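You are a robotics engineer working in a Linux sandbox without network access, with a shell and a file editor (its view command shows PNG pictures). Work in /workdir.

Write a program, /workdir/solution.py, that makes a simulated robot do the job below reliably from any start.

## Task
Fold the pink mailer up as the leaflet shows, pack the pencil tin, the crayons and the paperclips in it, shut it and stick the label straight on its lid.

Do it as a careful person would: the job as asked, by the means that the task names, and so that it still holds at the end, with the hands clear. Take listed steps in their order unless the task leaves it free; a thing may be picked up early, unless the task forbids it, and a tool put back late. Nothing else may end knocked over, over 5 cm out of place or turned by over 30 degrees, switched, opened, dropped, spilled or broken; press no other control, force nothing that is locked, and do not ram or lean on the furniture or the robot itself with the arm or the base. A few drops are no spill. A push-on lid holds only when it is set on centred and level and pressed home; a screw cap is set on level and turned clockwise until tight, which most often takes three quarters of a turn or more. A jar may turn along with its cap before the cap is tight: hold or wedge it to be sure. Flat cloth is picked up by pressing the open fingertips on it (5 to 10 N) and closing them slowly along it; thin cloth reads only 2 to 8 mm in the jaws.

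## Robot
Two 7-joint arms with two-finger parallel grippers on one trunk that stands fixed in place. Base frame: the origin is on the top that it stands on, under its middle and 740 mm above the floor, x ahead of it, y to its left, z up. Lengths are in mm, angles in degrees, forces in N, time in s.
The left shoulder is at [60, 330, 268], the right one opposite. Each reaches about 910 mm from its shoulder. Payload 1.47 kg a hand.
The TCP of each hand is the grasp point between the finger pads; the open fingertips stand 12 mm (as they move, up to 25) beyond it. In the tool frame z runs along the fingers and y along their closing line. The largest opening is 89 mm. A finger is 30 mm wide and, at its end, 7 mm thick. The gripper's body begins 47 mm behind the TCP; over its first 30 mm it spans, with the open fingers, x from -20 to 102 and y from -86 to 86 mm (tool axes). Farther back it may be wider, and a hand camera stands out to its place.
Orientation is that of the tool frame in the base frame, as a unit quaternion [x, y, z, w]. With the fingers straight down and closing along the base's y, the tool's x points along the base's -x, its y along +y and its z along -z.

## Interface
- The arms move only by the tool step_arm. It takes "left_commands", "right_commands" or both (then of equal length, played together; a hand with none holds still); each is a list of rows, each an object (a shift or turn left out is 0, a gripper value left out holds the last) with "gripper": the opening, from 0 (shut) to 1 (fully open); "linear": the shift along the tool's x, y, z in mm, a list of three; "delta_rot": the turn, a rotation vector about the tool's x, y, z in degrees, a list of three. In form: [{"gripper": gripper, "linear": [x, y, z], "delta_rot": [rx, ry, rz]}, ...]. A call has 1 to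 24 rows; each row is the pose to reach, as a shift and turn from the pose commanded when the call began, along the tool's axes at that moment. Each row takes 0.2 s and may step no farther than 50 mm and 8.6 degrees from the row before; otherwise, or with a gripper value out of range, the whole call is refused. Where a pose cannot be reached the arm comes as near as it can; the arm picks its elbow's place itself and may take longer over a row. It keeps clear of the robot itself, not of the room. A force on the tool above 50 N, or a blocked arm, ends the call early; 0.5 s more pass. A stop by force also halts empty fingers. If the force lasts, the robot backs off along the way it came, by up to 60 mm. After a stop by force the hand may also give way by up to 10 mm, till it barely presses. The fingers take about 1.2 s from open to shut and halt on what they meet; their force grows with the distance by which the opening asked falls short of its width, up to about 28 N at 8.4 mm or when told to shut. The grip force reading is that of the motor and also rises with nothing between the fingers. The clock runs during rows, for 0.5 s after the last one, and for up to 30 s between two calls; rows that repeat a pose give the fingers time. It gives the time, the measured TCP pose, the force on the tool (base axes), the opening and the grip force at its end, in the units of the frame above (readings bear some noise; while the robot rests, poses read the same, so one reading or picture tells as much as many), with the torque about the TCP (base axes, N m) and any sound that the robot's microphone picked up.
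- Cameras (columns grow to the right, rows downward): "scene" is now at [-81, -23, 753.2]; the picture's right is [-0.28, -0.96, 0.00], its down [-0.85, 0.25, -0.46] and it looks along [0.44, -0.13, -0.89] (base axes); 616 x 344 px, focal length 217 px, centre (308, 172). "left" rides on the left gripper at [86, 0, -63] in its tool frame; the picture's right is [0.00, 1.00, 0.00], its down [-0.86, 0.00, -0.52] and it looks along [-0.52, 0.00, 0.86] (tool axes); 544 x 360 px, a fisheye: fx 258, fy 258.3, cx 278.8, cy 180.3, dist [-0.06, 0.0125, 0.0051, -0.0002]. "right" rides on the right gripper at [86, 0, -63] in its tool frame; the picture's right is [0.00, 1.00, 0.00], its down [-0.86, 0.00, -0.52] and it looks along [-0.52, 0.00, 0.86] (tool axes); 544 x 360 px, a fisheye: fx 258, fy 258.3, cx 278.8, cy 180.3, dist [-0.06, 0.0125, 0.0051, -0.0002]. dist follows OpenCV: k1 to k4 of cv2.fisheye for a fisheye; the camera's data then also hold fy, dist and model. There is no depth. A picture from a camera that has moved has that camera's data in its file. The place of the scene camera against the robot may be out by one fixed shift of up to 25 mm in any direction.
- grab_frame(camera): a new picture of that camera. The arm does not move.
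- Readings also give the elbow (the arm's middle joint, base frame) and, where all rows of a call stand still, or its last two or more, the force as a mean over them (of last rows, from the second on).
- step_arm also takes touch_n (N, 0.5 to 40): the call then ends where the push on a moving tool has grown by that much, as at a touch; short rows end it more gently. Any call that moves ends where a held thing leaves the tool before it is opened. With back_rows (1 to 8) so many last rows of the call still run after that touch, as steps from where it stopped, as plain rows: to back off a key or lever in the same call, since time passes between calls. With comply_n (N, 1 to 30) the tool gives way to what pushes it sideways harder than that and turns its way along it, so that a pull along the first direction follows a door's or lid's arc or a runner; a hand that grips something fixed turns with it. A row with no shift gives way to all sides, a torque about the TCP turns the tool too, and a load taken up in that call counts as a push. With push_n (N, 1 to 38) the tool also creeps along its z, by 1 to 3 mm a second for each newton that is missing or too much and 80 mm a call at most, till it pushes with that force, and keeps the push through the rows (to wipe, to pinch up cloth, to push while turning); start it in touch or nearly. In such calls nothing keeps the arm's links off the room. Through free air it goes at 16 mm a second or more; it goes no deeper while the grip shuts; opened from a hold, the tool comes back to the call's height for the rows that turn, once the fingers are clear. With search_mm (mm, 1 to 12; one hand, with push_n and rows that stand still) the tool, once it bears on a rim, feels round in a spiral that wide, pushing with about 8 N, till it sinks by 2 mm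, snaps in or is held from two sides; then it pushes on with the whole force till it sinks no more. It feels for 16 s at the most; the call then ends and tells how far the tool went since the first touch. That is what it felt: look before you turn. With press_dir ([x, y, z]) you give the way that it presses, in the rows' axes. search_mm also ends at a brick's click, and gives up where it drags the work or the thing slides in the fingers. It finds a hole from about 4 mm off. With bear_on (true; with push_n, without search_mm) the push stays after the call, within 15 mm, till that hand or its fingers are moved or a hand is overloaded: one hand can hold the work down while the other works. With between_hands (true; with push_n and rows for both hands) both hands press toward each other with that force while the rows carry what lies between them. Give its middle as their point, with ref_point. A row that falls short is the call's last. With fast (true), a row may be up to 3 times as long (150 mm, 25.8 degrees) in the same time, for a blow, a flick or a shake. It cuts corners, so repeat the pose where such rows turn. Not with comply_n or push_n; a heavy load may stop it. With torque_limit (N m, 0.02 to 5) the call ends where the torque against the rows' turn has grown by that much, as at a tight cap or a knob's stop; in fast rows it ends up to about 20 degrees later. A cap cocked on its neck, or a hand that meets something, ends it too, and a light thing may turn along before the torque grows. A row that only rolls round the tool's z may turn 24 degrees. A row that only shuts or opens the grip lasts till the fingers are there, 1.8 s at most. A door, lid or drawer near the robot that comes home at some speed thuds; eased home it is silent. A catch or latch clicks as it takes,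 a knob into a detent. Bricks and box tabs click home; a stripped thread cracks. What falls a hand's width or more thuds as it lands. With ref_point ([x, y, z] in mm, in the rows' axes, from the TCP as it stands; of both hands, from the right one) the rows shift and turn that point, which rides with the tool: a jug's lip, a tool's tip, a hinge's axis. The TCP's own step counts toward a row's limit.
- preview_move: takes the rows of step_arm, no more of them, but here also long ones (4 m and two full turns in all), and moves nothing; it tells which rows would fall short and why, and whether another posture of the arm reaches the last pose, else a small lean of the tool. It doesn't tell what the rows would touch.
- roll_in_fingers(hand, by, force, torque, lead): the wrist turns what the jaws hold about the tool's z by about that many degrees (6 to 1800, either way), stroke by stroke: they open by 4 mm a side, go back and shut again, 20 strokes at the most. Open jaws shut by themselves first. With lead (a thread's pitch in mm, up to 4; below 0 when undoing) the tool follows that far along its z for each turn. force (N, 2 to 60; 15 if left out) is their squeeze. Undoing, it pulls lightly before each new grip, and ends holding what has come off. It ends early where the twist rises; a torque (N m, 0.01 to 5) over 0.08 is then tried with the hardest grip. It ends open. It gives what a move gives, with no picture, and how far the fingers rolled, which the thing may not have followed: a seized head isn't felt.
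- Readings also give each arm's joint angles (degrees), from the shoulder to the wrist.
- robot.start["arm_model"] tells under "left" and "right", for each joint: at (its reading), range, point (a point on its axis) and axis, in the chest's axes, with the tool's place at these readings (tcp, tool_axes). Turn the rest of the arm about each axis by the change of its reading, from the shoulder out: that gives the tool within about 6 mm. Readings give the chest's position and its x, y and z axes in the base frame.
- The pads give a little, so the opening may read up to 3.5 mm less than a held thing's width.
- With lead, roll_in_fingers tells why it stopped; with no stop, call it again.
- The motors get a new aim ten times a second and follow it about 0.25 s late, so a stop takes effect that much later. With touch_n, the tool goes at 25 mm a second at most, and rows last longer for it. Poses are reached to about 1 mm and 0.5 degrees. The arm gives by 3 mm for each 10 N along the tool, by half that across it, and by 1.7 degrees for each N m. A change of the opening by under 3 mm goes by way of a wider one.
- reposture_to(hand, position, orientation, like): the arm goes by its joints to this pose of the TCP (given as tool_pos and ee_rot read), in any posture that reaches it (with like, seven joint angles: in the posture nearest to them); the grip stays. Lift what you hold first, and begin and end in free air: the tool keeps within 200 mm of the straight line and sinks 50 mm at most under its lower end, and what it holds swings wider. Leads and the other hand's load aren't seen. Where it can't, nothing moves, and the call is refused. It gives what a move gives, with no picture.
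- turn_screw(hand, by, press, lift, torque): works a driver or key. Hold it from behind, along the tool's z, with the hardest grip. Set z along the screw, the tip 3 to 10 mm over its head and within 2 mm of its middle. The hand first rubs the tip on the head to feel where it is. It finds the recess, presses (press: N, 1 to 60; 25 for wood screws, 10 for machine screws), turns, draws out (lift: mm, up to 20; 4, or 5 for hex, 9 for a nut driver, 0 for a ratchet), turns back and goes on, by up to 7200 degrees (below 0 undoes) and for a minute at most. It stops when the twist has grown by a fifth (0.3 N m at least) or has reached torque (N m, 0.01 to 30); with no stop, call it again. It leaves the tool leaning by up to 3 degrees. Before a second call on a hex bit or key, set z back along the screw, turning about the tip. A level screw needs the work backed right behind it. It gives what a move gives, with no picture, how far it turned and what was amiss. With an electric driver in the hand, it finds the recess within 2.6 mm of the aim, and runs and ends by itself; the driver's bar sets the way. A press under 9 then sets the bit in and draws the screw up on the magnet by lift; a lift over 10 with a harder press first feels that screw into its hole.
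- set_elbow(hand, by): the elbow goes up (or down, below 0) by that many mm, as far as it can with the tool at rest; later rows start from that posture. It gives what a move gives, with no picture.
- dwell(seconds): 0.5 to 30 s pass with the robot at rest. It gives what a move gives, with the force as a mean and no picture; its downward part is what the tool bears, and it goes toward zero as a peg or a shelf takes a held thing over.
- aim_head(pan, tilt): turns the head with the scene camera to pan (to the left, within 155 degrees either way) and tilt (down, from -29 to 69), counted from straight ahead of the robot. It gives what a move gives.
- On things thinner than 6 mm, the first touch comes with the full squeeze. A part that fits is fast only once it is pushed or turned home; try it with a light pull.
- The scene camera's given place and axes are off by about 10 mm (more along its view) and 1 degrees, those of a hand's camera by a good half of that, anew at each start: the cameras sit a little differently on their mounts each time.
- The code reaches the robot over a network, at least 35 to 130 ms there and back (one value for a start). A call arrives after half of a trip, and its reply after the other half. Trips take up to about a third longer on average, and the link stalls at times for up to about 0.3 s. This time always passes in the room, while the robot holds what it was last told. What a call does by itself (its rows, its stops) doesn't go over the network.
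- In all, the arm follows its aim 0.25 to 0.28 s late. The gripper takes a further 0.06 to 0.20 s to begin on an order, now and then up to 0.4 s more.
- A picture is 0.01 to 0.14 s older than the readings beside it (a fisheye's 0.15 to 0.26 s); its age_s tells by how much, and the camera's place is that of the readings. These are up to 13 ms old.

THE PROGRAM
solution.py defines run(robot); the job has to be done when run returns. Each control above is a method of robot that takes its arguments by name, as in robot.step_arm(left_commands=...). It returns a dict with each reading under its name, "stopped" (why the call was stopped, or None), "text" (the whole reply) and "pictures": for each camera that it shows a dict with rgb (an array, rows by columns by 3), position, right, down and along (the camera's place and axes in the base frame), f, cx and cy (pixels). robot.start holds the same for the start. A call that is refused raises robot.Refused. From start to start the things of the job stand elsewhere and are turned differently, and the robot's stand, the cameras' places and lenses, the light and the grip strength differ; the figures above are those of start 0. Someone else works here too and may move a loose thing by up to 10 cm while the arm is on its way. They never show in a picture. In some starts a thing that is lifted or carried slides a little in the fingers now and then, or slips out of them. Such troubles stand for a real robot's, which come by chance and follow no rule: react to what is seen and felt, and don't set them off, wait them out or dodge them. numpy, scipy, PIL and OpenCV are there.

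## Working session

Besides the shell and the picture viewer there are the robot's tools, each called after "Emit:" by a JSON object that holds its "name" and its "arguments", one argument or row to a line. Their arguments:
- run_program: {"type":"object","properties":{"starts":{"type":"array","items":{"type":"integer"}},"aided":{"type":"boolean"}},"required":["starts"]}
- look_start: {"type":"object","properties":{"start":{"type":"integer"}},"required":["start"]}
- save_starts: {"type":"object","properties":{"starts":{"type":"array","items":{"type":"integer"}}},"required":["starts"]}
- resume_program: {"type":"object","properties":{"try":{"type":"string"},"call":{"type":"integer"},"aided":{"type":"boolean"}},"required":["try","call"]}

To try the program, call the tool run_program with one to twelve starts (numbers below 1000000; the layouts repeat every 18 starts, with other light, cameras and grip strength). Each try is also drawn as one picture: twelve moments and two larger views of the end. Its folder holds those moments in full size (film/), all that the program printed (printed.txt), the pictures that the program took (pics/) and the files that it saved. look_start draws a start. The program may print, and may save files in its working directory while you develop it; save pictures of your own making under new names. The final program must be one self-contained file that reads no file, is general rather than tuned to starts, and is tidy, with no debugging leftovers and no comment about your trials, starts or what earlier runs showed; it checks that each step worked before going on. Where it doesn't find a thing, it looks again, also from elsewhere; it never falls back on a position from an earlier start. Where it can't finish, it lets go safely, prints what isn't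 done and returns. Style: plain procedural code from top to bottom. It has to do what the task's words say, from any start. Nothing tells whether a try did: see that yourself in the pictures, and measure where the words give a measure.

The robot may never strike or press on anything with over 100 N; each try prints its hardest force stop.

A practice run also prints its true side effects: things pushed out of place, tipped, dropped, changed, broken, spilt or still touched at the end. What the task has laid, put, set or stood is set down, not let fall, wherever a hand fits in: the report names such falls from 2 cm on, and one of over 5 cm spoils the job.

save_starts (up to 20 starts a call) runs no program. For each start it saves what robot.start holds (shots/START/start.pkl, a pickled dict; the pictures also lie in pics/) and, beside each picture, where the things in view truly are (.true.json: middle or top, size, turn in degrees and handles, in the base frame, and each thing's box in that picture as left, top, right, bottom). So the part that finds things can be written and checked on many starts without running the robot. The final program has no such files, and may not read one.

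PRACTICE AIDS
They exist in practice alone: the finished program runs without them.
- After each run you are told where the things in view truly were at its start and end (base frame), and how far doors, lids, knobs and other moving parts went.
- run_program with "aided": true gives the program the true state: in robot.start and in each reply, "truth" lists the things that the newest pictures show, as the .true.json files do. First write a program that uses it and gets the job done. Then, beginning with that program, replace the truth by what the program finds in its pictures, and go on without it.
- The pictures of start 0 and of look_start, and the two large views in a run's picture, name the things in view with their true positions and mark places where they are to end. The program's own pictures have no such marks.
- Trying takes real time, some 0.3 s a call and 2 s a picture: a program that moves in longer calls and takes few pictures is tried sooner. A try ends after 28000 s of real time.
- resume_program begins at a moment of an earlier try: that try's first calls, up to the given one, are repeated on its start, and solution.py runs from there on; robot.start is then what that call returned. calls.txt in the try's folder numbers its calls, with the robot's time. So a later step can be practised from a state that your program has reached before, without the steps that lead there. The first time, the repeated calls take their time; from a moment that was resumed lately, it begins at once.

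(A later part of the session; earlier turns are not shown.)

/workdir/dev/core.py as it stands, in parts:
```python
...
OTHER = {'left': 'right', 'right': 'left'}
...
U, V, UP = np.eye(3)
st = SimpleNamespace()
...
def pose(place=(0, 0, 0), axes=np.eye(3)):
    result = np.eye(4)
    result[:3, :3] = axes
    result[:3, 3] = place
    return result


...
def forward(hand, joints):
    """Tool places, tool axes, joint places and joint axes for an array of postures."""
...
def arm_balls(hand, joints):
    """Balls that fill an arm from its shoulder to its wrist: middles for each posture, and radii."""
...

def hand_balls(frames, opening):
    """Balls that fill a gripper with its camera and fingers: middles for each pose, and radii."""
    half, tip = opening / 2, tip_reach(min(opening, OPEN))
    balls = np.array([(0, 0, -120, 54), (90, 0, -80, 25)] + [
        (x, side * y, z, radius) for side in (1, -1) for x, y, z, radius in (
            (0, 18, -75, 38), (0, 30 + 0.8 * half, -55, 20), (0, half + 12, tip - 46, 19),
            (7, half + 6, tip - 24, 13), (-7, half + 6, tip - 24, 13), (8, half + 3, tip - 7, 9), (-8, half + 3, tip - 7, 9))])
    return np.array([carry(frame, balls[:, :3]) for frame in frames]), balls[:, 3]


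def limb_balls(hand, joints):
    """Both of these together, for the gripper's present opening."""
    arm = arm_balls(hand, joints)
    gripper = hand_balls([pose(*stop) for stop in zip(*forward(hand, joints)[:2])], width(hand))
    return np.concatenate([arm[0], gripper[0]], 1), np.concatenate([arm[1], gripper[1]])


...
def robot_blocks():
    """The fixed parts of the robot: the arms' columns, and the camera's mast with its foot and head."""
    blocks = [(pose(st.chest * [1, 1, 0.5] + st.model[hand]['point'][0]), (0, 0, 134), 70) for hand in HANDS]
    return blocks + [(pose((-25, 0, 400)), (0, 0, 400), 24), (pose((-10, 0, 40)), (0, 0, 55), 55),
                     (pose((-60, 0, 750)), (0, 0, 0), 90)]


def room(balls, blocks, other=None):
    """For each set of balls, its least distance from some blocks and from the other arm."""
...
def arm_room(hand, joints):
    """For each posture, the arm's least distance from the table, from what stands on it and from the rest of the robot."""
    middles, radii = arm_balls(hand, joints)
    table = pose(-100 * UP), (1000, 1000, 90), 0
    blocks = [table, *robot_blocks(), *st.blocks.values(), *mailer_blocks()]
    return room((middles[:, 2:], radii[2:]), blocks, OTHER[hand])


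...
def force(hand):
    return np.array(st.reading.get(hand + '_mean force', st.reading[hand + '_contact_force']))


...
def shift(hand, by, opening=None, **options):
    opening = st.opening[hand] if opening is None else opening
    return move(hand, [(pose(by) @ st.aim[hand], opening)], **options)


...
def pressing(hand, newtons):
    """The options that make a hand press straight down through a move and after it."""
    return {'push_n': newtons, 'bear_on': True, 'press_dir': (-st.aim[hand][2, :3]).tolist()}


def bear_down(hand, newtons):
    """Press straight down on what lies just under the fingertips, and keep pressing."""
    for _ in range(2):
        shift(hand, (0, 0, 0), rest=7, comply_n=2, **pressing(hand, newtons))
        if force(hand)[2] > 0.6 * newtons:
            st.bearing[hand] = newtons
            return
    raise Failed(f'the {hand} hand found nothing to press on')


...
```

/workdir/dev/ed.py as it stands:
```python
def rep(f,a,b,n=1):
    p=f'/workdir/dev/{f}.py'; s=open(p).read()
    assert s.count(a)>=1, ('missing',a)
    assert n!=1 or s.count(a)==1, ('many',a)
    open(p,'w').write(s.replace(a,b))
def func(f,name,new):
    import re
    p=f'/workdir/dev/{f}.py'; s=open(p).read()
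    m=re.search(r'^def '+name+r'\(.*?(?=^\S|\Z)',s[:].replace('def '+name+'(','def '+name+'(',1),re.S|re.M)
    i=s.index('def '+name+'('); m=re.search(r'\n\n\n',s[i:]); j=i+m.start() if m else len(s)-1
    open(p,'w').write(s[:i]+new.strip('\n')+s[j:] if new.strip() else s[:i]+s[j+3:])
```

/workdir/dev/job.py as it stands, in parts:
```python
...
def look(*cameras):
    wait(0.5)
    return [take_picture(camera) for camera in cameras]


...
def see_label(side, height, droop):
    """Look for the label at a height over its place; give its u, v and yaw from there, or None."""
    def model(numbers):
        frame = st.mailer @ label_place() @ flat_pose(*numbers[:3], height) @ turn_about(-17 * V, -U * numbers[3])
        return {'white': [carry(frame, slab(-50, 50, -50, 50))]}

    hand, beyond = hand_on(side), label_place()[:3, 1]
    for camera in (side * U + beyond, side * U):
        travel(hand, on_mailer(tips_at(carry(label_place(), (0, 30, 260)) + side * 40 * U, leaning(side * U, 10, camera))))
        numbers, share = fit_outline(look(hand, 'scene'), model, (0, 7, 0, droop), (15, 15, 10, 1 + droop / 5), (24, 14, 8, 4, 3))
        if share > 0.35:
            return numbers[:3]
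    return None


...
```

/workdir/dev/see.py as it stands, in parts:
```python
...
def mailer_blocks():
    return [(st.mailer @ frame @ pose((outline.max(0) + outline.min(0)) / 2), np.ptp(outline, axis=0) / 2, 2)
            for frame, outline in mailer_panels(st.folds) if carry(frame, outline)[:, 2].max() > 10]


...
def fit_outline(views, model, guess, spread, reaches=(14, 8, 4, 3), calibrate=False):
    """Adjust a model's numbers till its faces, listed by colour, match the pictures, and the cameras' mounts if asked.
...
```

```bash
cd /workdir && python - <<'E'
import sys; sys.path.insert(0,'dev')
from ed import *
rep('core','''    middles, radii = arm_balls(hand, joints)
    table = pose(-100 * UP), (1000, 1000, 90), 0
    blocks = [table, *robot_blocks(), *st.blocks.values(), *mailer_blocks()]
    return room((middles[:, 2:], radii[2:]), blocks, OTHER[hand])
''','''    middles, radii = arm_balls(hand, joints)
    table = pose(-100 * UP), (1000, 1000, 90), 0
    things = [table, *st.blocks.values(), *mailer_blocks()]
    return np.minimum(room((middles[:, 2:], radii[2:]), things + robot_blocks(), OTHER[hand]), room(elbow_ball(hand, joints), things))
''')
rep('core','''def hand_balls(frames, opening):''','''def elbow_ball(hand, joints):
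    """The same for the housing that bulges out at one side of the elbow."""
    points, directions = forward(hand, joints)[2:]
    return (0.9 * points[:, 3] + 0.1 * points[:, 4] + 75 * directions[:, 3])[:, None], 55


def hand_balls(frames, opening):''')
rep('core','''"""Both of these together, for the gripper's present opening."""''','''"""The balls of an arm and its gripper together, for the gripper's present opening."""''')
rep('core','''    """Press straight down on what lies just under the fingertips, and keep pressing."""
    for _ in range(2):
        shift(hand, (0, 0, 0), rest=7, comply_n=2, **pressing(hand, newtons))
        if force(hand)[2] > 0.6 * newtons:
''','''    """Press straight down on what lies just under the fingertips, gently at first, and keep pressing."""
    for push in [15] * (newtons > 15) + [newtons] * 2:
        shift(hand, (0, 0, 0), rest=7, comply_n=2, **pressing(hand, push))
        if push == newtons and force(hand)[2] > 0.6 * newtons:
''')
rep('job','''        numbers, share = fit_outline(look(hand, 'scene'), model, (0, 7, 0, droop), (15, 15, 10, 1 + droop / 5), (24, 14, 8, 4, 3))
''','''        views = look(hand, 'scene')
        fits = [fit_outline(views, model, (0, v, 0, droop), (15, 15, 10, 1 + droop / 5), reaches)
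                for v in (7, -5, 19) for reaches in ((24, 14, 8, 4, 3), (8, 4, 3))]
        numbers, share = max(fits, key=lambda fit: fit[1])
''')
E
grep -n "bear_down(\|hold_down(" dev/job.py | cut -c1-150; awk 'length>135{print FILENAME": "FNR}' dev/core.py dev/see.py dev/job.py; ./b core see job dbg; ./f 9 15 6 13 | cut -c1-400
```

```text
300:def hold_down(hand, point, axes, newtons):
304:    bear_down(hand, newtons)
317:    hold_down(hand, point, axes, 30)
328:            return hold_down(hand_on(side), (side * 176, v, 3), leaning(side * U, 28, -V), 30)
473:    hold_down(hand, (0, 55, 3), st.mailer[:3, :3].T @ leaning(middle - st.model[hand]['point'][0], 20, U), 14)
503:        bear_down(hand, 4)
593:    hold_down(helper, (side * 15, 100, 3), leaning(-side * U, 28, -side * U), 22)
604:    hold_down(helper, (-side * 70, 20, 3), leaning(-side * U, 20, -side * U), 10)
1126:    bear_down(hand, 12)
1191:    bear_down(far, 8)
1298:            hold_down(OTHER[hand], carry(place, (0, 10, 76)), leaning(side * U + 0.3 * place[:3, 1], 40, side * U), 10)
1314:        bear_down(hand, 7)
09:05:08
6 choose_workplace 1 380,160,90 gap51 fold_ears_at:1351R=17 fold_ears_at:1351L=14 cra:l12 pap:l12 pen:l2  | | end 740
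9 choose_workplace 1 396,100,95 gap-8 cra:r12 ASIDE[ 332. -313.] fold_ears_at:1351R=14 fold_ears_at:1351L=8f cra:l12 pap:l2 pen:l2  | arm@hold_down<break_long_creases:1283R=8 miss@leave_front_wall:1052L=-699 miss@leave_front_wall:1053L=-694 miss@hold_down<hold_flap:1018L=-640 | end 767
13 choose_workplace 1 380,160,90 gap-8 pap:r19 ASIDE[ 333. -316.] reach_flap<raise_front_wall:1255L=18 fold_ears_at:1351R=17 fold_ears_at:1351L=14 cra:l12 pap:l12 pen:l28 ASIDE[ 212. -175.] pen:l12  | | end 768
15 choose_workplace 1 360,115,85 gap-8 cra:r12 ASIDE[ 467. -581.] pap:r19 ASIDE[ 464. -468.] pen:l2 ASIDE[526. 207.] choose_workplace 1 360,115,85 gap24 crease_back_wall:1323R=15 fold_ears_at:1351R=-7f fold_ears_at:1351L=24f hold_down<hold_flap:1018L=19f hold_down<hold_flap:1018R=25f reach_flap<raise_side:1370L=17f cra:r12 pap:r12 pen:r12 fold_wing:1800R=17 fold_wing:1800L=17  peel_label:1934R=17f
```

```bash
cd /workdir && cp dev/sol_dbg.py solution.py && ./f 9 13 | cut -c1-400; ./b core see job dbg
```

```text
9 choose_workplace 1 396,100,95 gap-8 cra:r12 ASIDE[ 332. -313.] fold_ears_at:1345R=14 fold_ears_at:1345L=8f cra:l12 pap:l2 pen:l2  | arm@hold_down<break_long_creases:1277R=8 miss@leave_front_wall:1046L=-699 miss@leave_front_wall:1047L=-694 miss@hold_down<hold_flap:1012L=-640 | end 761
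13 choose_workplace 1 380,160,90 gap-8 pap:r19 ASIDE[ 333. -316.] reach_flap<raise_front_wall:1249L=18 fold_ears_at:1345R=17 fold_ears_at:1345L=14 cra:l12 pap:l12 pen:l28 ASIDE[ 212. -175.] pen:l12  | | end 759
09:08:07
```

Emit:
{"name": "run_program", "arguments": {
  "starts": [190,191,192,193,194,195,196,197,203,204,207,225],
  "aided": true
}}

```text
start 190: the program ran to its end; ended at 934 s after 529 calls; force stops 0; side effects: none; picture: runs/093_start190/film.png
truly, at the start (base frame, mm): pink mailer middle [242.0, 185.0, 2.0], turned 70.0 degrees; pencil tin middle [25.0, -145.0, 8.0], turned 83.0 degrees; pink mailer inside top [238.0, 186.0, 3.0], turned 70.0 degrees; crayons middle [354.0, -111.0, 9.0], turned 179.0 degrees; paperclips middle [309.0, -245.0, 8.0], turned -60.0 degrees; label middle [207.0, 564.0, 75.0], turned 82.0 degrees; pink mailer right front ear middle [382.0, 276.0, 2.0], turned to -0.0 degrees (shut 90.0, open 0.0); pink mailer right inner wall middle [320.0, 398.0, 2.0], turned to 0.0 degrees (shut 90.0, open 0.0); pink mailer right wall top middle [306.0, 360.0, 2.0], turned to 0.0 degrees (shut 90.0, open 0.0); pink mailer right outer wall middle [292.0, 322.0, 2.0], turned to -0.0 degrees (shut 90.0, open 0.0); pink mailer left front ear middle [290.0, 24.0, 2.0], turned to -0.0 degrees (shut 90.0, open 0.0); pink mailer front wall middle [337.0, 150.0, 2.0], turned to 0.0 degrees (shut 90.0, open 0.0); pink mailer right back ear middle [194.0, 345.0, 2.0], turned to 0.0 degrees (shut 90.0, open 0.0); pink mailer left outer wall middle [192.0, 47.0, 2.0], turned to -0.0 degrees (shut 90.0, open 0.0); pink mailer left wall top middle [178.0, 9.0, 2.0], turned to 0.0 degrees (shut 90.0, open 0.0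); label feeder middle [174.0, 568.0, 38.0], turned 82.0 degrees
truly, at the end (base frame, mm): label middle [358.0, 60.0, 76.0], turned 94.0 degrees; pink mailer right wall top middle [352.0, 155.0, 77.0], turned to 81.4 degrees (shut 90.0, open 0.0); pink mailer right outer wall middle [352.0, 158.0, 39.0], turned to 89.7 degrees (shut 90.0, open 0.0); pink mailer right inner wall middle [352.0, 151.0, 41.0], turned to 98.0 degrees (shut 90.0, open 0.0); pink mailer right lid wing middle [352.0, 142.0, 46.0], turned to 98.0 degrees (shut 90.0, open 0.0); pink mailer left wall top middle [368.0, -55.0, 77.0], turned to 81.9 degrees (shut 90.0, open 0.0); pink mailer lid middle [360.0, 50.0, 74.0], turned to 91.1 degrees (shut 90.0, open 0.0); label feeder middle [174.0, 568.0, 38.0], turned 82.0 degrees; pink mailer left outer wall middle [368.0, -59.0, 39.0], turned to 89.7 degrees (shut 90.0, open 0.0); pink mailer front wall middle [424.0, 54.0, 39.0], turned to 89.2 degrees (shut 90.0, open 0.0); pink mailer tuck flap middle [421.0, 54.0, 38.0], turned to 88.6 degrees (shut 90.0, open 0.0); pink mailer left inner wall middle [367.0, -51.0, 41.0], turned to 97.5 degrees (shut 90.0, open 0.0)
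truly, parts that move: pink mailer right front ear turns from 90 (shut) to 0 (open) degrees: -0 at the start, -5.6 to 150.5 on the way, 89.6 at the end; pink mailer right inner wall turns from 90 (shut) to 0 (open) degrees: 0 at the start, 0 to 109.2 on the way, 98 at the end; pink mailer right wall top turns from 90 (shut) to 0 (open) degrees: 0 at the start, 0 to 99.5 on the way, 81.4 at the end; pink mailer right outer wall turns from 90 (shut) to 0 (open) degrees: -0 at the start, -0.1 to 97.7 on the way, 89.7 at the end; pink mailer left front ear turns from 90 (shut) to 0 (open) degrees: -0 at the start, -5.6 to 147.7 on the way, 89.6 at the end; pink mailer front wall turns from 90 (shut) to 0 (open) degrees: 0 at the start, 0 to 138.5 on the way, 89.2 at the end; pink mailer right back ear turns from 90 (shut) to 0 (open) degrees: 0 at the start, -73.4 to 153.3 on the way, 89.6 at the end; pink mailer left outer wall turns from 90 (shut) to 0 (open) degrees: -0 at the start, -0.1 to 90.3 on the way, 89.7 at the end
The mailer is folded, packed, shut and labelled.

start 191: the program ran to its end; ended at 889 s after 495 calls; force stops 0; side effects: none; picture: runs/093_start191/film.png
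truly, at the start (base frame, mm): pink mailer middle [267.0, 105.0, 2.0], turned 61.0 degrees; pencil tin middle [42.0, -183.0, 8.0], turned -131.0 degrees; pink mailer inside top [264.0, 107.0, 3.0], turned 61.0 degrees; crayons middle [154.0, -229.0, 9.0], turned 85.0 degrees; paperclips middle [270.0, -219.0, 8.0], turned 124.0 degrees; label middle [138.0, 472.0, 75.0], turned 54.0 degrees; pink mailer right front ear middle [420.0, 174.0, 2.0], turned to -0.0 degrees (shut 90.0, open 0.0); pink mailer right wall top middle [357.0, 269.0, 2.0], turned to 0.0 degrees (shut 90.0, open 0.0); pink mailer right outer wall middle [338.0, 233.0, 2.0], turned to -0.0 degrees (shut 90.0, open 0.0); pink mailer right inner wall middle [377.0, 304.0, 2.0], turned to 0.0 degrees (shut 90.0, open 0.0); pink mailer left front ear middle [291.0, -61.0, 2.0], turned to -0.0 degrees (shut 90.0, open 0.0); pink mailer right back ear middle [244.0, 270.0, 2.0], turned to 0.0 degrees (shut 90.0, open 0.0); pink mailer front wall middle [356.0, 56.0, 2.0], turned to 0.0 degrees (shut 90.0, open 0.0); pink mailer left outer wall middle [197.0, -23.0, 2.0], turned to -0.0 degrees (shut 90.0, open 0.0); pink mailer left wall top middle [177.0, -59.0, 2.0], turned to 0.0 degrees (shut 90.0, open 0.0); pink mailer left inner wall middle [158.0, -94.0, 2.0], turned to 0.0 degrees (shut 90.0, open 0.0)
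truly, at the end (base frame, mm): label middle [356.0, 61.0, 76.0], turned 94.0 degrees; pink mailer right wall top middle [352.0, 155.0, 77.0], turned to 82.2 degrees (shut 90.0, open 0.0); pink mailer right outer wall middle [352.0, 159.0, 39.0], turned to 89.7 degrees (shut 90.0, open 0.0); pink mailer right inner wall middle [352.0, 152.0, 40.0], turned to 97.2 degrees (shut 90.0, open 0.0); pink mailer right lid wing middle [352.0, 143.0, 46.0], turned to 98.3 degrees (shut 90.0, open 0.0); pink mailer left wall top middle [367.0, -54.0, 77.0], turned to 82.2 degrees (shut 90.0, open 0.0); pink mailer lid middle [359.0, 50.0, 74.0], turned to 91.1 degrees (shut 90.0, open 0.0); pink mailer left outer wall middle [367.0, -58.0, 39.0], turned to 89.7 degrees (shut 90.0, open 0.0); pink mailer front wall middle [424.0, 55.0, 39.0], turned to 89.2 degrees (shut 90.0, open 0.0); pink mailer tuck flap middle [421.0, 55.0, 38.0], turned to 88.6 degrees (shut 90.0, open 0.0); pink mailer left inner wall middle [366.0, -51.0, 40.0], turned to 97.2 degrees (shut 90.0, open 0.0); label feeder middle [111.0, 491.0, 38.0], turned 54.0 degrees
truly, parts that move: pink mailer right front ear turns from 90 (shut) to 0 (open) degrees: -0 at the start, -5.9 to 149.7 on the way, 89.6 at the end; pink mailer right wall top turns from 90 (shut) to 0 (open) degrees: 0 at the start, 0 to 99.4 on the way, 82.2 at the end; pink mailer right outer wall turns from 90 (shut) to 0 (open) degrees: -0 at the start, -0.1 to 92.9 on the way, 89.7 at the end; pink mailer right inner wall turns from 90 (shut) to 0 (open) degrees: 0 at the start, 0 to 109.4 on the way, 97.2 at the end; pink mailer left front ear turns from 90 (shut) to 0 (open) degrees: -0 at the start, -5.9 to 148.9 on the way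, 89.6 at the end; pink mailer right back ear turns from 90 (shut) to 0 (open) degrees: 0 at the start, -74.1 to 154.4 on the way, 89.6 at the end; pink mailer front wall turns from 90 (shut) to 0 (open) degrees: 0 at the start, 0 to 138.7 on the way, 89.2 at the end; pink mailer left outer wall turns from 90 (shut) to 0 (open) degrees: -0 at the start, -0.1 to 90.4 on the way, 89.7 at the end
The mailer is folded, packed, shut and labelled.

start 192: the program ran to its end; ended at 975 s after 528 calls; force stops 0; side effects: none; picture: runs/093_start192/film.png
truly, at the start (base frame, mm): pink mailer middle [243.0, 150.0, 2.0], turned 61.0 degrees; pencil tin middle [34.0, -206.0, 8.0], turned 162.0 degrees; pink mailer inside top [239.0, 152.0, 3.0], turned 61.0 degrees; crayons middle [194.0, -182.0, 9.0], turned 3.0 degrees; paperclips middle [346.0, -170.0, 8.0], turned 34.0 degrees; label middle [126.0, 480.0, 75.0], turned 76.0 degrees; pink mailer front wall middle [331.0, 100.0, 2.0], turned to 0.0 degrees (shut 90.0, open 0.0); pink mailer left front ear middle [264.0, -16.0, 2.0], turned to -0.0 degrees (shut 90.0, open 0.0); pink mailer right front ear middle [395.0, 218.0, 2.0], turned to -0.0 degrees (shut 90.0, open 0.0); pink mailer right wall top middle [334.0, 313.0, 2.0], turned to 0.0 degrees (shut 90.0, open 0.0); pink mailer right outer wall middle [314.0, 277.0, 2.0], turned to -0.0 degrees (shut 90.0, open 0.0); pink mailer right inner wall middle [354.0, 348.0, 2.0], turned to 0.0 degrees (shut 90.0, open 0.0); pink mailer right back ear middle [221.0, 316.0, 2.0], turned to 0.0 degrees (shut 90.0, open 0.0); pink mailer left outer wall middle [171.0, 22.0, 2.0], turned to -0.0 degrees (shut 90.0, open 0.0); pink mailer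 left wall top middle [151.0, -13.0, 2.0], turned to 0.0 degrees (shut 90.0, open 0.0); pink mailer left inner wall middle [131.0, -48.0, 2.0], turned to 0.0 degrees (shut 90.0, open 0.0)
truly, at the end (base frame, mm): label middle [355.0, 62.0, 76.0], turned 94.0 degrees; pink mailer right wall top middle [348.0, 155.0, 77.0], turned to 83.2 degrees (shut 90.0, open 0.0); pink mailer right outer wall middle [348.0, 159.0, 39.0], turned to 89.7 degrees (shut 90.0, open 0.0); pink mailer right inner wall middle [349.0, 152.0, 40.0], turned to 96.2 degrees (shut 90.0, open 0.0); pink mailer right lid wing middle [348.0, 142.0, 46.0], turned to 99.8 degrees (shut 90.0, open 0.0); pink mailer left wall top middle [363.0, -54.0, 77.0], turned to 90.6 degrees (shut 90.0, open 0.0); pink mailer lid middle [356.0, 51.0, 74.0], turned to 91.1 degrees (shut 90.0, open 0.0); pink mailer left outer wall middle [364.0, -58.0, 39.0], turned to 89.6 degrees (shut 90.0, open 0.0); pink mailer front wall middle [420.0, 55.0, 39.0], turned to 89.2 degrees (shut 90.0, open 0.0); pink mailer tuck flap middle [417.0, 55.0, 38.0], turned to 88.6 degrees (shut 90.0, open 0.0); pink mailer left inner wall middle [363.0, -51.0, 39.0], turned to 88.9 degrees (shut 90.0, open 0.0); label feeder middle [94.0, 488.0, 38.0], turned 76.0 degrees
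truly, parts that move: pink mailer front wall turns from 90 (shut) to 0 (open) degrees: 0 at the start, 0 to 139.1 on the way, 89.2 at the end; pink mailer left front ear turns from 90 (shut) to 0 (open) degrees: -0 at the start, -6.5 to 149.4 on the way, 89.6 at the end; pink mailer right front ear turns from 90 (shut) to 0 (open) degrees: -0 at the start, -6.5 to 150.1 on the way, 89.6 at the end; pink mailer right wall top turns from 90 (shut) to 0 (open) degrees: 0 at the start, 0 to 99.1 on the way, 83.2 at the end; pink mailer right outer wall turns from 90 (shut) to 0 (open) degrees: -0 at the start, -0.1 to 92.4 on the way, 89.7 at the end; pink mailer right inner wall turns from 90 (shut) to 0 (open) degrees: 0 at the start, 0 to 99 on the way, 96.2 at the end; pink mailer right back ear turns from 90 (shut) to 0 (open) degrees: 0 at the start, -71.5 to 154.3 on the way, 89.6 at the end; pink mailer left outer wall turns from 90 (shut) to 0 (open) degrees: -0 at the start, -0.2 to 90.4 on the way, 89.6 at the end
The mailer is folded, packed, shut and labelled.

start 193: the program ran to its end; ended at 997 s after 542 calls; force stops 0; side effects: none; picture: runs/093_start193/film.png
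truly, at the start (base frame, mm): pink mailer middle [278.0, 188.0, 2.0], turned 75.0 degrees; pencil tin middle [94.0, -230.0, 8.0], turned 175.0 degrees; pink mailer inside top [274.0, 189.0, 3.0], turned 75.0 degrees; crayons middle [279.0, -212.0, 9.0], turned 172.0 degrees; paperclips middle [333.0, -126.0, 8.0], turned -100.0 degrees; label middle [48.0, 537.0, 75.0], turned 59.0 degrees; pink mailer right inner wall middle [336.0, 407.0, 2.0], turned to 0.0 degrees (shut 90.0, open 0.0); pink mailer right front ear middle [409.0, 292.0, 2.0], turned to -0.0 degrees (shut 90.0, open 0.0); pink mailer right wall top middle [326.0, 368.0, 2.0], turned to 0.0 degrees (shut 90.0, open 0.0); pink mailer right outer wall middle [316.0, 329.0, 2.0], turned to -0.0 degrees (shut 90.0, open 0.0); pink mailer left front ear middle [341.0, 33.0, 2.0], turned to -0.0 degrees (shut 90.0, open 0.0); pink mailer right back ear middle [216.0, 343.0, 2.0], turned to 0.0 degrees (shut 90.0, open 0.0); pink mailer front wall middle [376.0, 162.0, 2.0], turned to 0.0 degrees (shut 90.0, open 0.0); pink mailer left wall top middle [231.0, 7.0, 2.0], turned to 0.0 degrees (shut 90.0, open 0.0); pink mailer left outer wall middle [241.0, 46.0, 2.0], turned to -0.0 degrees (shut 90.0, open 0.0); pink mailer left inner wall middle [220.0, -32.0, 2.0], turned to 0.0 degrees (shut 90.0, open 0.0)
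truly, at the end (base frame, mm): label middle [353.0, 63.0, 76.0], turned 94.0 degrees; pink mailer right wall top middle [349.0, 155.0, 77.0], turned to 82.5 degrees (shut 90.0, open 0.0); pink mailer right outer wall middle [348.0, 158.0, 39.0], turned to 89.7 degrees (shut 90.0, open 0.0); pink mailer right inner wall middle [349.0, 151.0, 40.0], turned to 96.9 degrees (shut 90.0, open 0.0); pink mailer right lid wing middle [348.0, 142.0, 46.0], turned to 99.0 degrees (shut 90.0, open 0.0); pink mailer left wall top middle [363.0, -55.0, 77.0], turned to 82.1 degrees (shut 90.0, open 0.0); pink mailer lid middle [356.0, 50.0, 74.0], turned to 91.1 degrees (shut 90.0, open 0.0); pink mailer left outer wall middle [363.0, -58.0, 39.0], turned to 89.7 degrees (shut 90.0, open 0.0); pink mailer front wall middle [420.0, 54.0, 39.0], turned to 89.2 degrees (shut 90.0, open 0.0); pink mailer tuck flap middle [417.0, 54.0, 38.0], turned to 88.6 degrees (shut 90.0, open 0.0); pink mailer left inner wall middle [363.0, -51.0, 40.0], turned to 97.3 degrees (shut 90.0, open 0.0)
truly, parts that move: pink mailer right inner wall turns from 90 (shut) to 0 (open) degrees: 0 at the start, 0 to 99.4 on the way, 96.9 at the end; pink mailer right front ear turns from 90 (shut) to 0 (open) degrees: -0 at the start, -6.2 to 149.4 on the way, 89.6 at the end; pink mailer right wall top turns from 90 (shut) to 0 (open) degrees: 0 at the start, 0 to 99.4 on the way, 82.5 at the end; pink mailer right outer wall turns from 90 (shut) to 0 (open) degrees: -0 at the start, -0.1 to 90.3 on the way, 89.7 at the end; pink mailer left front ear turns from 90 (shut) to 0 (open) degrees: -0 at the start, -6.2 to 148.7 on the way, 89.6 at the end; pink mailer right back ear turns from 90 (shut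) to 0 (open) degrees: 0 at the start, -72.8 to 157.5 on the way, 89.6 at the end; pink mailer front wall turns from 90 (shut) to 0 (open) degrees: 0 at the start, 0 to 138.9 on the way, 89.2 at the end; pink mailer left wall top turns from 90 (shut) to 0 (open) degrees: 0 at the start, 0 to 82.1 on the way, 82.1 at the end
The mailer is folded, packed, shut and labelled.

start 194: the program ran to its end; ended at 957 s after 506 calls; force stops 0; side effects: none; picture: runs/093_start194/film.png
truly, at the start (base frame, mm): pink mailer middle [277.0, -150.0, 2.0], turned 108.0 degrees; pencil tin middle [93.0, -507.0, 8.0], turned 59.0 degrees; pink mailer inside top [273.0, -151.0, 3.0], turned 108.0 degrees; crayons middle [209.0, -488.0, 9.0], turned -61.0 degrees; paperclips middle [311.0, -505.0, 8.0], turned 15.0 degrees; label middle [94.0, 139.0, 75.0], turned 76.0 degrees; pink mailer right front ear middle [330.0, 8.0, 2.0], turned to -0.0 degrees (shut 90.0, open 0.0); pink mailer front wall middle [373.0, -118.0, 2.0], turned to 0.0 degrees (shut 90.0, open 0.0); pink mailer left front ear middle [414.0, -246.0, 2.0], turned to -0.0 degrees (shut 90.0, open 0.0); pink mailer right outer wall middle [231.0, -11.0, 2.0], turned to -0.0 degrees (shut 90.0, open 0.0); pink mailer right wall top middle [218.0, 27.0, 2.0], turned to 0.0 degrees (shut 90.0, open 0.0); pink mailer right inner wall middle [206.0, 66.0, 2.0], turned to 0.0 degrees (shut 90.0, open 0.0)
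truly, at the end (base frame, mm): label middle [367.0, -36.0, 76.0], turned 85.0 degrees; pink mailer left wall top middle [356.0, -152.0, 77.0], turned to 82.5 degrees (shut 90.0, open 0.0); pink mailer left outer wall middle [355.0, -156.0, 39.0], turned to 89.7 degrees (shut 90.0, open 0.0); pink mailer left inner wall middle [356.0, -148.0, 40.0], turned to 96.9 degrees (shut 90.0, open 0.0); pink mailer left lid wing middle [356.0, -140.0, 46.0], turned to 98.2 degrees (shut 90.0, open 0.0); pink mailer right wall top middle [373.0, 57.0, 77.0], turned to 89.7 degrees (shut 90.0, open 0.0); pink mailer lid middle [364.0, -47.0, 74.0], turned to 91.1 degrees (shut 90.0, open 0.0); pink mailer right outer wall middle [374.0, 61.0, 39.0], turned to 89.6 degrees (shut 90.0, open 0.0); pink mailer right inner wall middle [373.0, 54.0, 40.0], turned to 89.8 degrees (shut 90.0, open 0.0); pink mailer front wall middle [429.0, -53.0, 39.0], turned to 89.2 degrees (shut 90.0, open 0.0); pink mailer right lid wing middle [371.0, 46.0, 46.0], turned to 97.8 degrees (shut 90.0, open 0.0); pink mailer tuck flap middle [426.0, -53.0, 38.0], turned to 88.6 degrees (shut 90.0, open 0.0)
truly, parts that move: pink mailer right front ear turns from 90 (shut) to 0 (open) degrees: -0 at the start, -5.6 to 148.9 on the way, 89.6 at the end; pink mailer front wall turns from 90 (shut) to 0 (open) degrees: 0 at the start, 0 to 138.6 on the way, 89.2 at the end; pink mailer left front ear turns from 90 (shut) to 0 (open) degrees: -0 at the start, -5.6 to 151.8 on the way, 89.6 at the end; pink mailer right outer wall turns from 90 (shut) to 0 (open) degrees: -0 at the start, -0.2 to 90.4 on the way, 89.6 at the end; pink mailer right wall top turns from 90 (shut) to 0 (open) degrees: 0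 at the start, 0 to 90.1 on the way, 89.7 at the end; pink mailer right inner wall turns from 90 (shut) to 0 (open) degrees: 0 at the start, 0 to 109.7 on the way, 89.8 at the end; pink mailer left inner wall turns from 90 (shut) to 0 (open) degrees: 0 at the start, 0 to 108.7 on the way, 96.9 at the end; pink mailer left wall top turns from 90 (shut) to 0 (open) degrees: 0 at the start, 0 to 98.5 on the way, 82.5 at the end
The mailer is folded, packed, shut and labelled.

start 195: the program ran to its end; ended at 1255 s after 695 calls; force stops 0; side effects: none; picture: runs/093_start195/film.png
truly, at the start (base frame, mm): pink mailer middle [113.0, -151.0, 2.0], turned -93.0 degrees; pencil tin middle [323.0, 153.0, 8.0], turned 153.0 degrees; pink mailer inside top [117.0, -151.0, 3.0], turned -93.0 degrees; crayons middle [169.0, 237.0, 9.0], turned -62.0 degrees; paperclips middle [69.0, 216.0, 8.0], turned 121.0 degrees; label middle [289.0, -464.0, 75.0], turned -87.0 degrees; leaflet middle [549.0, -125.0, 133.0], turned -91.0 degrees; pink mailer left lid wing middle [321.0, -37.0, 2.0], turned to 0.0 degrees (shut 90.0, open 0.0); label feeder middle [322.0, -463.0, 38.0], turned -87.0 degrees; pink mailer right lid wing middle [307.0, -287.0, 2.0], turned to 0.0 degrees (shut 90.0, open 0.0); pink mailer tuck flap middle [410.0, -167.0, 2.0], turned to -0.0 degrees (shut 90.0, open 0.0); pink mailer left back ear middle [221.0, -23.0, 2.0], turned to 0.0 degrees (shut 90.0, open 0.0); pink mailer lid middle [314.0, -162.0, 2.0], turned to -0.0 degrees (shut 90.0, open 0.0); pink mailer right back ear middle [206.0, -290.0, 2.0], turned to 0.0 degrees (shut 90.0, open 0.0); pink mailer back wall middle [215.0, -156.0, 2.0], turned to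 -0.0 degrees (shut 90.0, open 0.0); pink mailer left inner wall middle [126.0, 76.0, 2.0], turned to 0.0 degrees (shut 90.0, open 0.0)
truly, at the end (base frame, mm): pink mailer middle [321.0, 48.0, 2.0], turned 95.0 degrees; label middle [322.0, 60.0, 76.0], turned -85.0 degrees; label feeder middle [322.0, -463.0, 38.0], turned -87.0 degrees; pink mailer right wall top middle [312.0, 153.0, 77.0], turned to 82.3 degrees (shut 90.0, open 0.0); pink mailer right outer wall middle [312.0, 156.0, 39.0], turned to 89.7 degrees (shut 90.0, open 0.0); pink mailer right inner wall middle [313.0, 149.0, 40.0], turned to 97.1 degrees (shut 90.0, open 0.0); pink mailer right lid wing middle [312.0, 140.0, 46.0], turned to 98.1 degrees (shut 90.0, open 0.0); leaflet middle [550.0, -125.0, 133.0], turned -91.0 degrees; pink mailer left wall top middle [329.0, -57.0, 77.0], turned to 82.2 degrees (shut 90.0, open 0.0); pink mailer lid middle [321.0, 48.0, 74.0], turned to 91.1 degrees (shut 90.0, open 0.0); pink mailer left outer wall middle [330.0, -60.0, 39.0], turned to 89.7 degrees (shut 90.0, open 0.0); pink mailer front wall middle [385.0, 53.0, 39.0], turned to 89.2 degrees (shut 90.0, open 0.0); pink mailer tuck flap middle [382.0, 53.0, 38.0], turned to 88.6 degrees (shut 90.0, open 0.0); pink mailer left inner wall middle [329.0, -53.0, 40.0], turned to 97.2 degrees (shut 90.0, open 0.0)
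truly, parts that move: pink mailer left lid wing turns from 90 (shut) to 0 (open) degrees: 0 at the start, 0 to 169.9 on the way, 99 at the end; pink mailer right lid wing turns from 90 (shut) to 0 (open) degrees: 0 at the start, 0 to 169.8 on the way, 98.1 at the end; pink mailer tuck flap turns from 90 (shut) to 0 (open) degrees: -0 at the start, -0.7 to 127.6 on the way, 88.6 at the end; pink mailer left back ear turns from 90 (shut) to 0 (open) degrees: 0 at the start, -73.3 to 158.3 on the way, 89.6 at the end; pink mailer lid turns from 90 (shut) to 0 (open) degrees: -0 at the start, -12.6 to 91.1 on the way, 91.1 at the end; pink mailer right back ear turns from 90 (shut) to 0 (open) degrees: 0 at the start, -73.3 to 156.9 on the way, 89.6 at the end; pink mailer back wall turns from 90 (shut) to 0 (open) degrees: -0 at the start, -0 to 160.7 on the way, 91 at the end; pink mailer left inner wall turns from 90 (shut) to 0 (open) degrees: 0 at the start, 0 to 108.1 on the way, 97.2 at the end
The mailer is folded, packed, shut and labelled.

start 196: the program ran to its end; ended at 956 s after 542 calls; force stops 0; side effects: none; picture: runs/093_start196/film.png
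truly, at the start (base frame, mm): pink mailer middle [246.0, -178.0, 2.0], turned 75.0 degrees; pencil tin middle [188.0, -563.0, 8.0], turned 171.0 degrees; pink mailer inside top [242.0, -177.0, 3.0], turned 75.0 degrees; crayons middle [101.0, -664.0, 9.0], turned 150.0 degrees; paperclips middle [313.0, -427.0, 8.0], turned -11.0 degrees; label middle [23.0, 141.0, 75.0], turned 54.0 degrees; pink mailer left front ear middle [307.0, -334.0, 2.0], turned to -0.0 degrees (shut 90.0, open 0.0); pink mailer left inner wall middle [186.0, -397.0, 2.0], turned to 0.0 degrees (shut 90.0, open 0.0); pink mailer left wall top middle [197.0, -358.0, 2.0], turned to 0.0 degrees (shut 90.0, open 0.0); pink mailer left outer wall middle [208.0, -319.0, 2.0], turned to -0.0 degrees (shut 90.0, open 0.0); pink mailer right front ear middle [378.0, -75.0, 2.0], turned to -0.0 degrees (shut 90.0, open 0.0); pink mailer right outer wall middle [284.0, -37.0, 2.0], turned to -0.0 degrees (shut 90.0, open 0.0); pink mailer right wall top middle [295.0, 2.0, 2.0], turned to 0.0 degrees (shut 90.0, open 0.0); pink mailer front wall middle [344.0, -205.0, 2.0], turned to 0.0 degrees (shut 90.0, open 0.0); pink mailer right inner wall middle [306.0, 41.0, 2.0], turned to 0.0 degrees (shut 90.0, open 0.0); pink mailer left back ear middle [114.0, -281.0, 2.0], turned to 0.0 degrees (shut 90.0, open 0.0)
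truly, at the end (base frame, mm): label middle [315.0, -36.0, 76.0], turned 86.0 degrees; pink mailer left wall top middle [301.0, -153.0, 77.0], turned to 85.9 degrees (shut 90.0, open 0.0); pink mailer left outer wall middle [301.0, -156.0, 39.0], turned to 89.7 degrees (shut 90.0, open 0.0); pink mailer left inner wall middle [302.0, -149.0, 40.0], turned to 93.6 degrees (shut 90.0, open 0.0); pink mailer right wall top middle [318.0, 57.0, 77.0], turned to 81.6 degrees (shut 90.0, open 0.0); pink mailer lid middle [309.0, -48.0, 74.0], turned to 91.1 degrees (shut 90.0, open 0.0); pink mailer front wall middle [374.0, -53.0, 39.0], turned to 89.2 degrees (shut 90.0, open 0.0); pink mailer right outer wall middle [318.0, 60.0, 39.0], turned to 89.7 degrees (shut 90.0, open 0.0); pink mailer right inner wall middle [318.0, 53.0, 41.0], turned to 97.8 degrees (shut 90.0, open 0.0)
truly, parts that move: pink mailer left front ear turns from 90 (shut) to 0 (open) degrees: -0 at the start, -6 to 149.4 on the way, 89.6 at the end; pink mailer left inner wall turns from 90 (shut) to 0 (open) degrees: 0 at the start, 0 to 135.6 on the way, 93.6 at the end; pink mailer left wall top turns from 90 (shut) to 0 (open) degrees: 0 at the start, 0 to 88.7 on the way, 85.9 at the end; pink mailer left outer wall turns from 90 (shut) to 0 (open) degrees: -0 at the start, -0.2 to 90.4 on the way, 89.7 at the end; pink mailer right front ear turns from 90 (shut) to 0 (open) degrees: -0 at the start, -6 to 144.7 on the way, 89.6 at the end; pink mailer right outer wall turns from 90 (shut) to 0 (open) degrees: -0 at the start, -0.2 to 90.4 on the way, 89.7 at the end; pink mailer right wall top turns from 90 (shut) to 0 (open) degrees: 0 at the start, 0 to 81.6 on the way, 81.6 at the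 end; pink mailer front wall turns from 90 (shut) to 0 (open) degrees: 0 at the start, 0 to 138.8 on the way, 89.2 at the end
The mailer is folded, packed, shut and labelled.

start 197: the program ran to its end; ended at 922 s after 503 calls; force stops 0; side effects: none; picture: runs/093_start197/film.png
truly, at the start (base frame, mm): pink mailer middle [282.0, 176.0, 2.0], turned 97.0 degrees; pencil tin middle [300.0, -136.0, 8.0], turned -1.0 degrees; pink mailer inside top [278.0, 175.0, 3.0], turned 97.0 degrees; crayons middle [2.0, -213.0, 9.0], turned 77.0 degrees; paperclips middle [222.0, -237.0, 8.0], turned -174.0 degrees; label middle [163.0, 598.0, 75.0], turned 79.0 degrees; pink mailer left front ear middle [397.0, 55.0, 2.0], turned to -0.0 degrees (shut 90.0, open 0.0); pink mailer left wall top middle [304.0, -10.0, 2.0], turned to 0.0 degrees (shut 90.0, open 0.0); pink mailer left outer wall middle [299.0, 31.0, 2.0], turned to -0.0 degrees (shut 90.0, open 0.0); pink mailer left inner wall middle [309.0, -50.0, 2.0], turned to 0.0 degrees (shut 90.0, open 0.0); pink mailer front wall middle [383.0, 188.0, 2.0], turned to 0.0 degrees (shut 90.0, open 0.0); pink mailer right front ear middle [366.0, 321.0, 2.0], turned to -0.0 degrees (shut 90.0, open 0.0); pink mailer left back ear middle [198.0, 31.0, 2.0], turned to 0.0 degrees (shut 90.0, open 0.0); pink mailer right inner wall middle [255.0, 401.0, 2.0], turned to 0.0 degrees (shut 90.0, open 0.0); pink mailer right wall top middle [260.0, 361.0, 2.0], turned to 0.0 degrees (shut 90.0, open 0.0); pink mailer right outer wall middle [265.0, 321.0, 2.0], turned to -0.0 degrees (shut 90.0, open 0.0)
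truly, at the end (base frame, mm): label middle [358.0, 61.0, 76.0], turned 94.0 degrees; pink mailer right wall top middle [353.0, 155.0, 77.0], turned to 86.9 degrees (shut 90.0, open 0.0); pink mailer right outer wall middle [353.0, 158.0, 39.0], turned to 89.6 degrees (shut 90.0, open 0.0); pink mailer right inner wall middle [353.0, 151.0, 40.0], turned to 92.5 degrees (shut 90.0, open 0.0); pink mailer right lid wing middle [353.0, 142.0, 46.0], turned to 99.8 degrees (shut 90.0, open 0.0); pink mailer left wall top middle [367.0, -55.0, 77.0], turned to 82.6 degrees (shut 90.0, open 0.0); pink mailer lid middle [360.0, 50.0, 74.0], turned to 91.1 degrees (shut 90.0, open 0.0); pink mailer left outer wall middle [367.0, -58.0, 39.0], turned to 89.7 degrees (shut 90.0, open 0.0); pink mailer front wall middle [424.0, 54.0, 39.0], turned to 89.2 degrees (shut 90.0, open 0.0); pink mailer tuck flap middle [421.0, 54.0, 38.0], turned to 88.6 degrees (shut 90.0, open 0.0); pink mailer left inner wall middle [367.0, -51.0, 40.0], turned to 96.8 degrees (shut 90.0, open 0.0)
truly, parts that move: pink mailer left front ear turns from 90 (shut) to 0 (open) degrees: -0 at the start, -5.9 to 148.8 on the way, 89.6 at the end; pink mailer left wall top turns from 90 (shut) to 0 (open) degrees: 0 at the start, 0 to 82.6 on the way, 82.6 at the end; pink mailer left outer wall turns from 90 (shut) to 0 (open) degrees: -0 at the start, -0.1 to 90.3 on the way, 89.7 at the end; pink mailer left inner wall turns from 90 (shut) to 0 (open) degrees: 0 at the start, 0 to 108.9 on the way, 96.8 at the end; pink mailer front wall turns from 90 (shut) to 0 (open) degrees: 0 at the start, 0 to 138.8 on the way, 89.2 at the end; pink mailer right front ear turns from 90 (shut) to 0 (open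) degrees: -0 at the start, -5.9 to 150.5 on the way, 89.6 at the end; pink mailer left back ear turns from 90 (shut) to 0 (open) degrees: 0 at the start, -73.4 to 154 on the way, 89.6 at the end; pink mailer right inner wall turns from 90 (shut) to 0 (open) degrees: 0 at the start, 0 to 131.8 on the way, 92.5 at the end
The mailer is folded, packed, shut and labelled.

start 203: the program ran to its end; ended at 966 s after 540 calls; force stops 0; side effects: none; picture: runs/093_start203/film.png
truly, at the start (base frame, mm): pink mailer middle [254.0, -134.0, 2.0], turned 70.0 degrees; pencil tin middle [139.0, -573.0, 8.0], turned 62.0 degrees; pink mailer inside top [251.0, -133.0, 3.0], turned 70.0 degrees; crayons middle [323.0, -484.0, 9.0], turned 84.0 degrees; paperclips middle [324.0, -381.0, 8.0], turned 1.0 degrees; label middle [282.0, 275.0, 75.0], turned 103.0 degrees; pink mailer right front ear middle [394.0, -42.0, 2.0], turned to -0.0 degrees (shut 90.0, open 0.0); pink mailer right wall top middle [318.0, 42.0, 2.0], turned to 0.0 degrees (shut 90.0, open 0.0); pink mailer right inner wall middle [332.0, 80.0, 2.0], turned to 0.0 degrees (shut 90.0, open 0.0); pink mailer right outer wall middle [304.0, 3.0, 2.0], turned to -0.0 degrees (shut 90.0, open 0.0); pink mailer front wall middle [350.0, -168.0, 2.0], turned to 0.0 degrees (shut 90.0, open 0.0); pink mailer right back ear middle [206.0, 26.0, 2.0], turned to 0.0 degrees (shut 90.0, open 0.0); label feeder middle [250.0, 268.0, 38.0], turned 103.0 degrees
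truly, at the end (base frame, mm): label middle [361.0, -34.0, 76.0], turned 85.0 degrees; pink mailer left wall top middle [352.0, -150.0, 76.0], turned to 92.1 degrees (shut 90.0, open 0.0); label feeder middle [250.0, 268.0, 38.0], turned 103.0 degrees; pink mailer left outer wall middle [352.0, -153.0, 39.0], turned to 89.6 degrees (shut 90.0, open 0.0); pink mailer left lid wing middle [352.0, -137.0, 46.0], turned to 98.7 degrees (shut 90.0, open 0.0); pink mailer left inner wall middle [352.0, -146.0, 39.0], turned to 87.3 degrees (shut 90.0, open 0.0); pink mailer right wall top middle [370.0, 60.0, 77.0], turned to 81.7 degrees (shut 90.0, open 0.0); pink mailer lid middle [361.0, -45.0, 74.0], turned to 91.1 degrees (shut 90.0, open 0.0); pink mailer right outer wall middle [370.0, 63.0, 39.0], turned to 89.7 degrees (shut 90.0, open 0.0); pink mailer right inner wall middle [369.0, 56.0, 41.0], turned to 97.7 degrees (shut 90.0, open 0.0); pink mailer front wall middle [425.0, -51.0, 39.0], turned to 89.2 degrees (shut 90.0, open 0.0); pink mailer tuck flap middle [422.0, -50.0, 38.0], turned to 88.6 degrees (shut 90.0, open 0.0)
truly, parts that move: pink mailer right front ear turns from 90 (shut) to 0 (open) degrees: -0 at the start, -6.6 to 147.9 on the way, 89.6 at the end; pink mailer right wall top turns from 90 (shut) to 0 (open) degrees: 0 at the start, 0 to 81.7 on the way, 81.7 at the end; pink mailer right inner wall turns from 90 (shut) to 0 (open) degrees: 0 at the start, 0 to 108.4 on the way, 97.7 at the end; pink mailer right outer wall turns from 90 (shut) to 0 (open) degrees: -0 at the start, -0.2 to 90.3 on the way, 89.7 at the end; pink mailer front wall turns from 90 (shut) to 0 (open) degrees: 0 at the start, 0 to 139.1 on the way, 89.2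 at the end; pink mailer right back ear turns from 90 (shut) to 0 (open) degrees: 0 at the start, -75.2 to 157.9 on the way, 89.6 at the end; pink mailer left front ear turns from 90 (shut) to 0 (open) degrees: -0 at the start, -6.6 to 151.4 on the way, 89.6 at the end; pink mailer left wall top turns from 90 (shut) to 0 (open) degrees: 0 at the start, 0 to 99.2 on the way, 92.1 at the end
The mailer is folded, packed, shut and labelled.

start 204: the program ran to its end; ended at 960 s after 512 calls; force stops 0; side effects: none; picture: runs/093_start204/film.png
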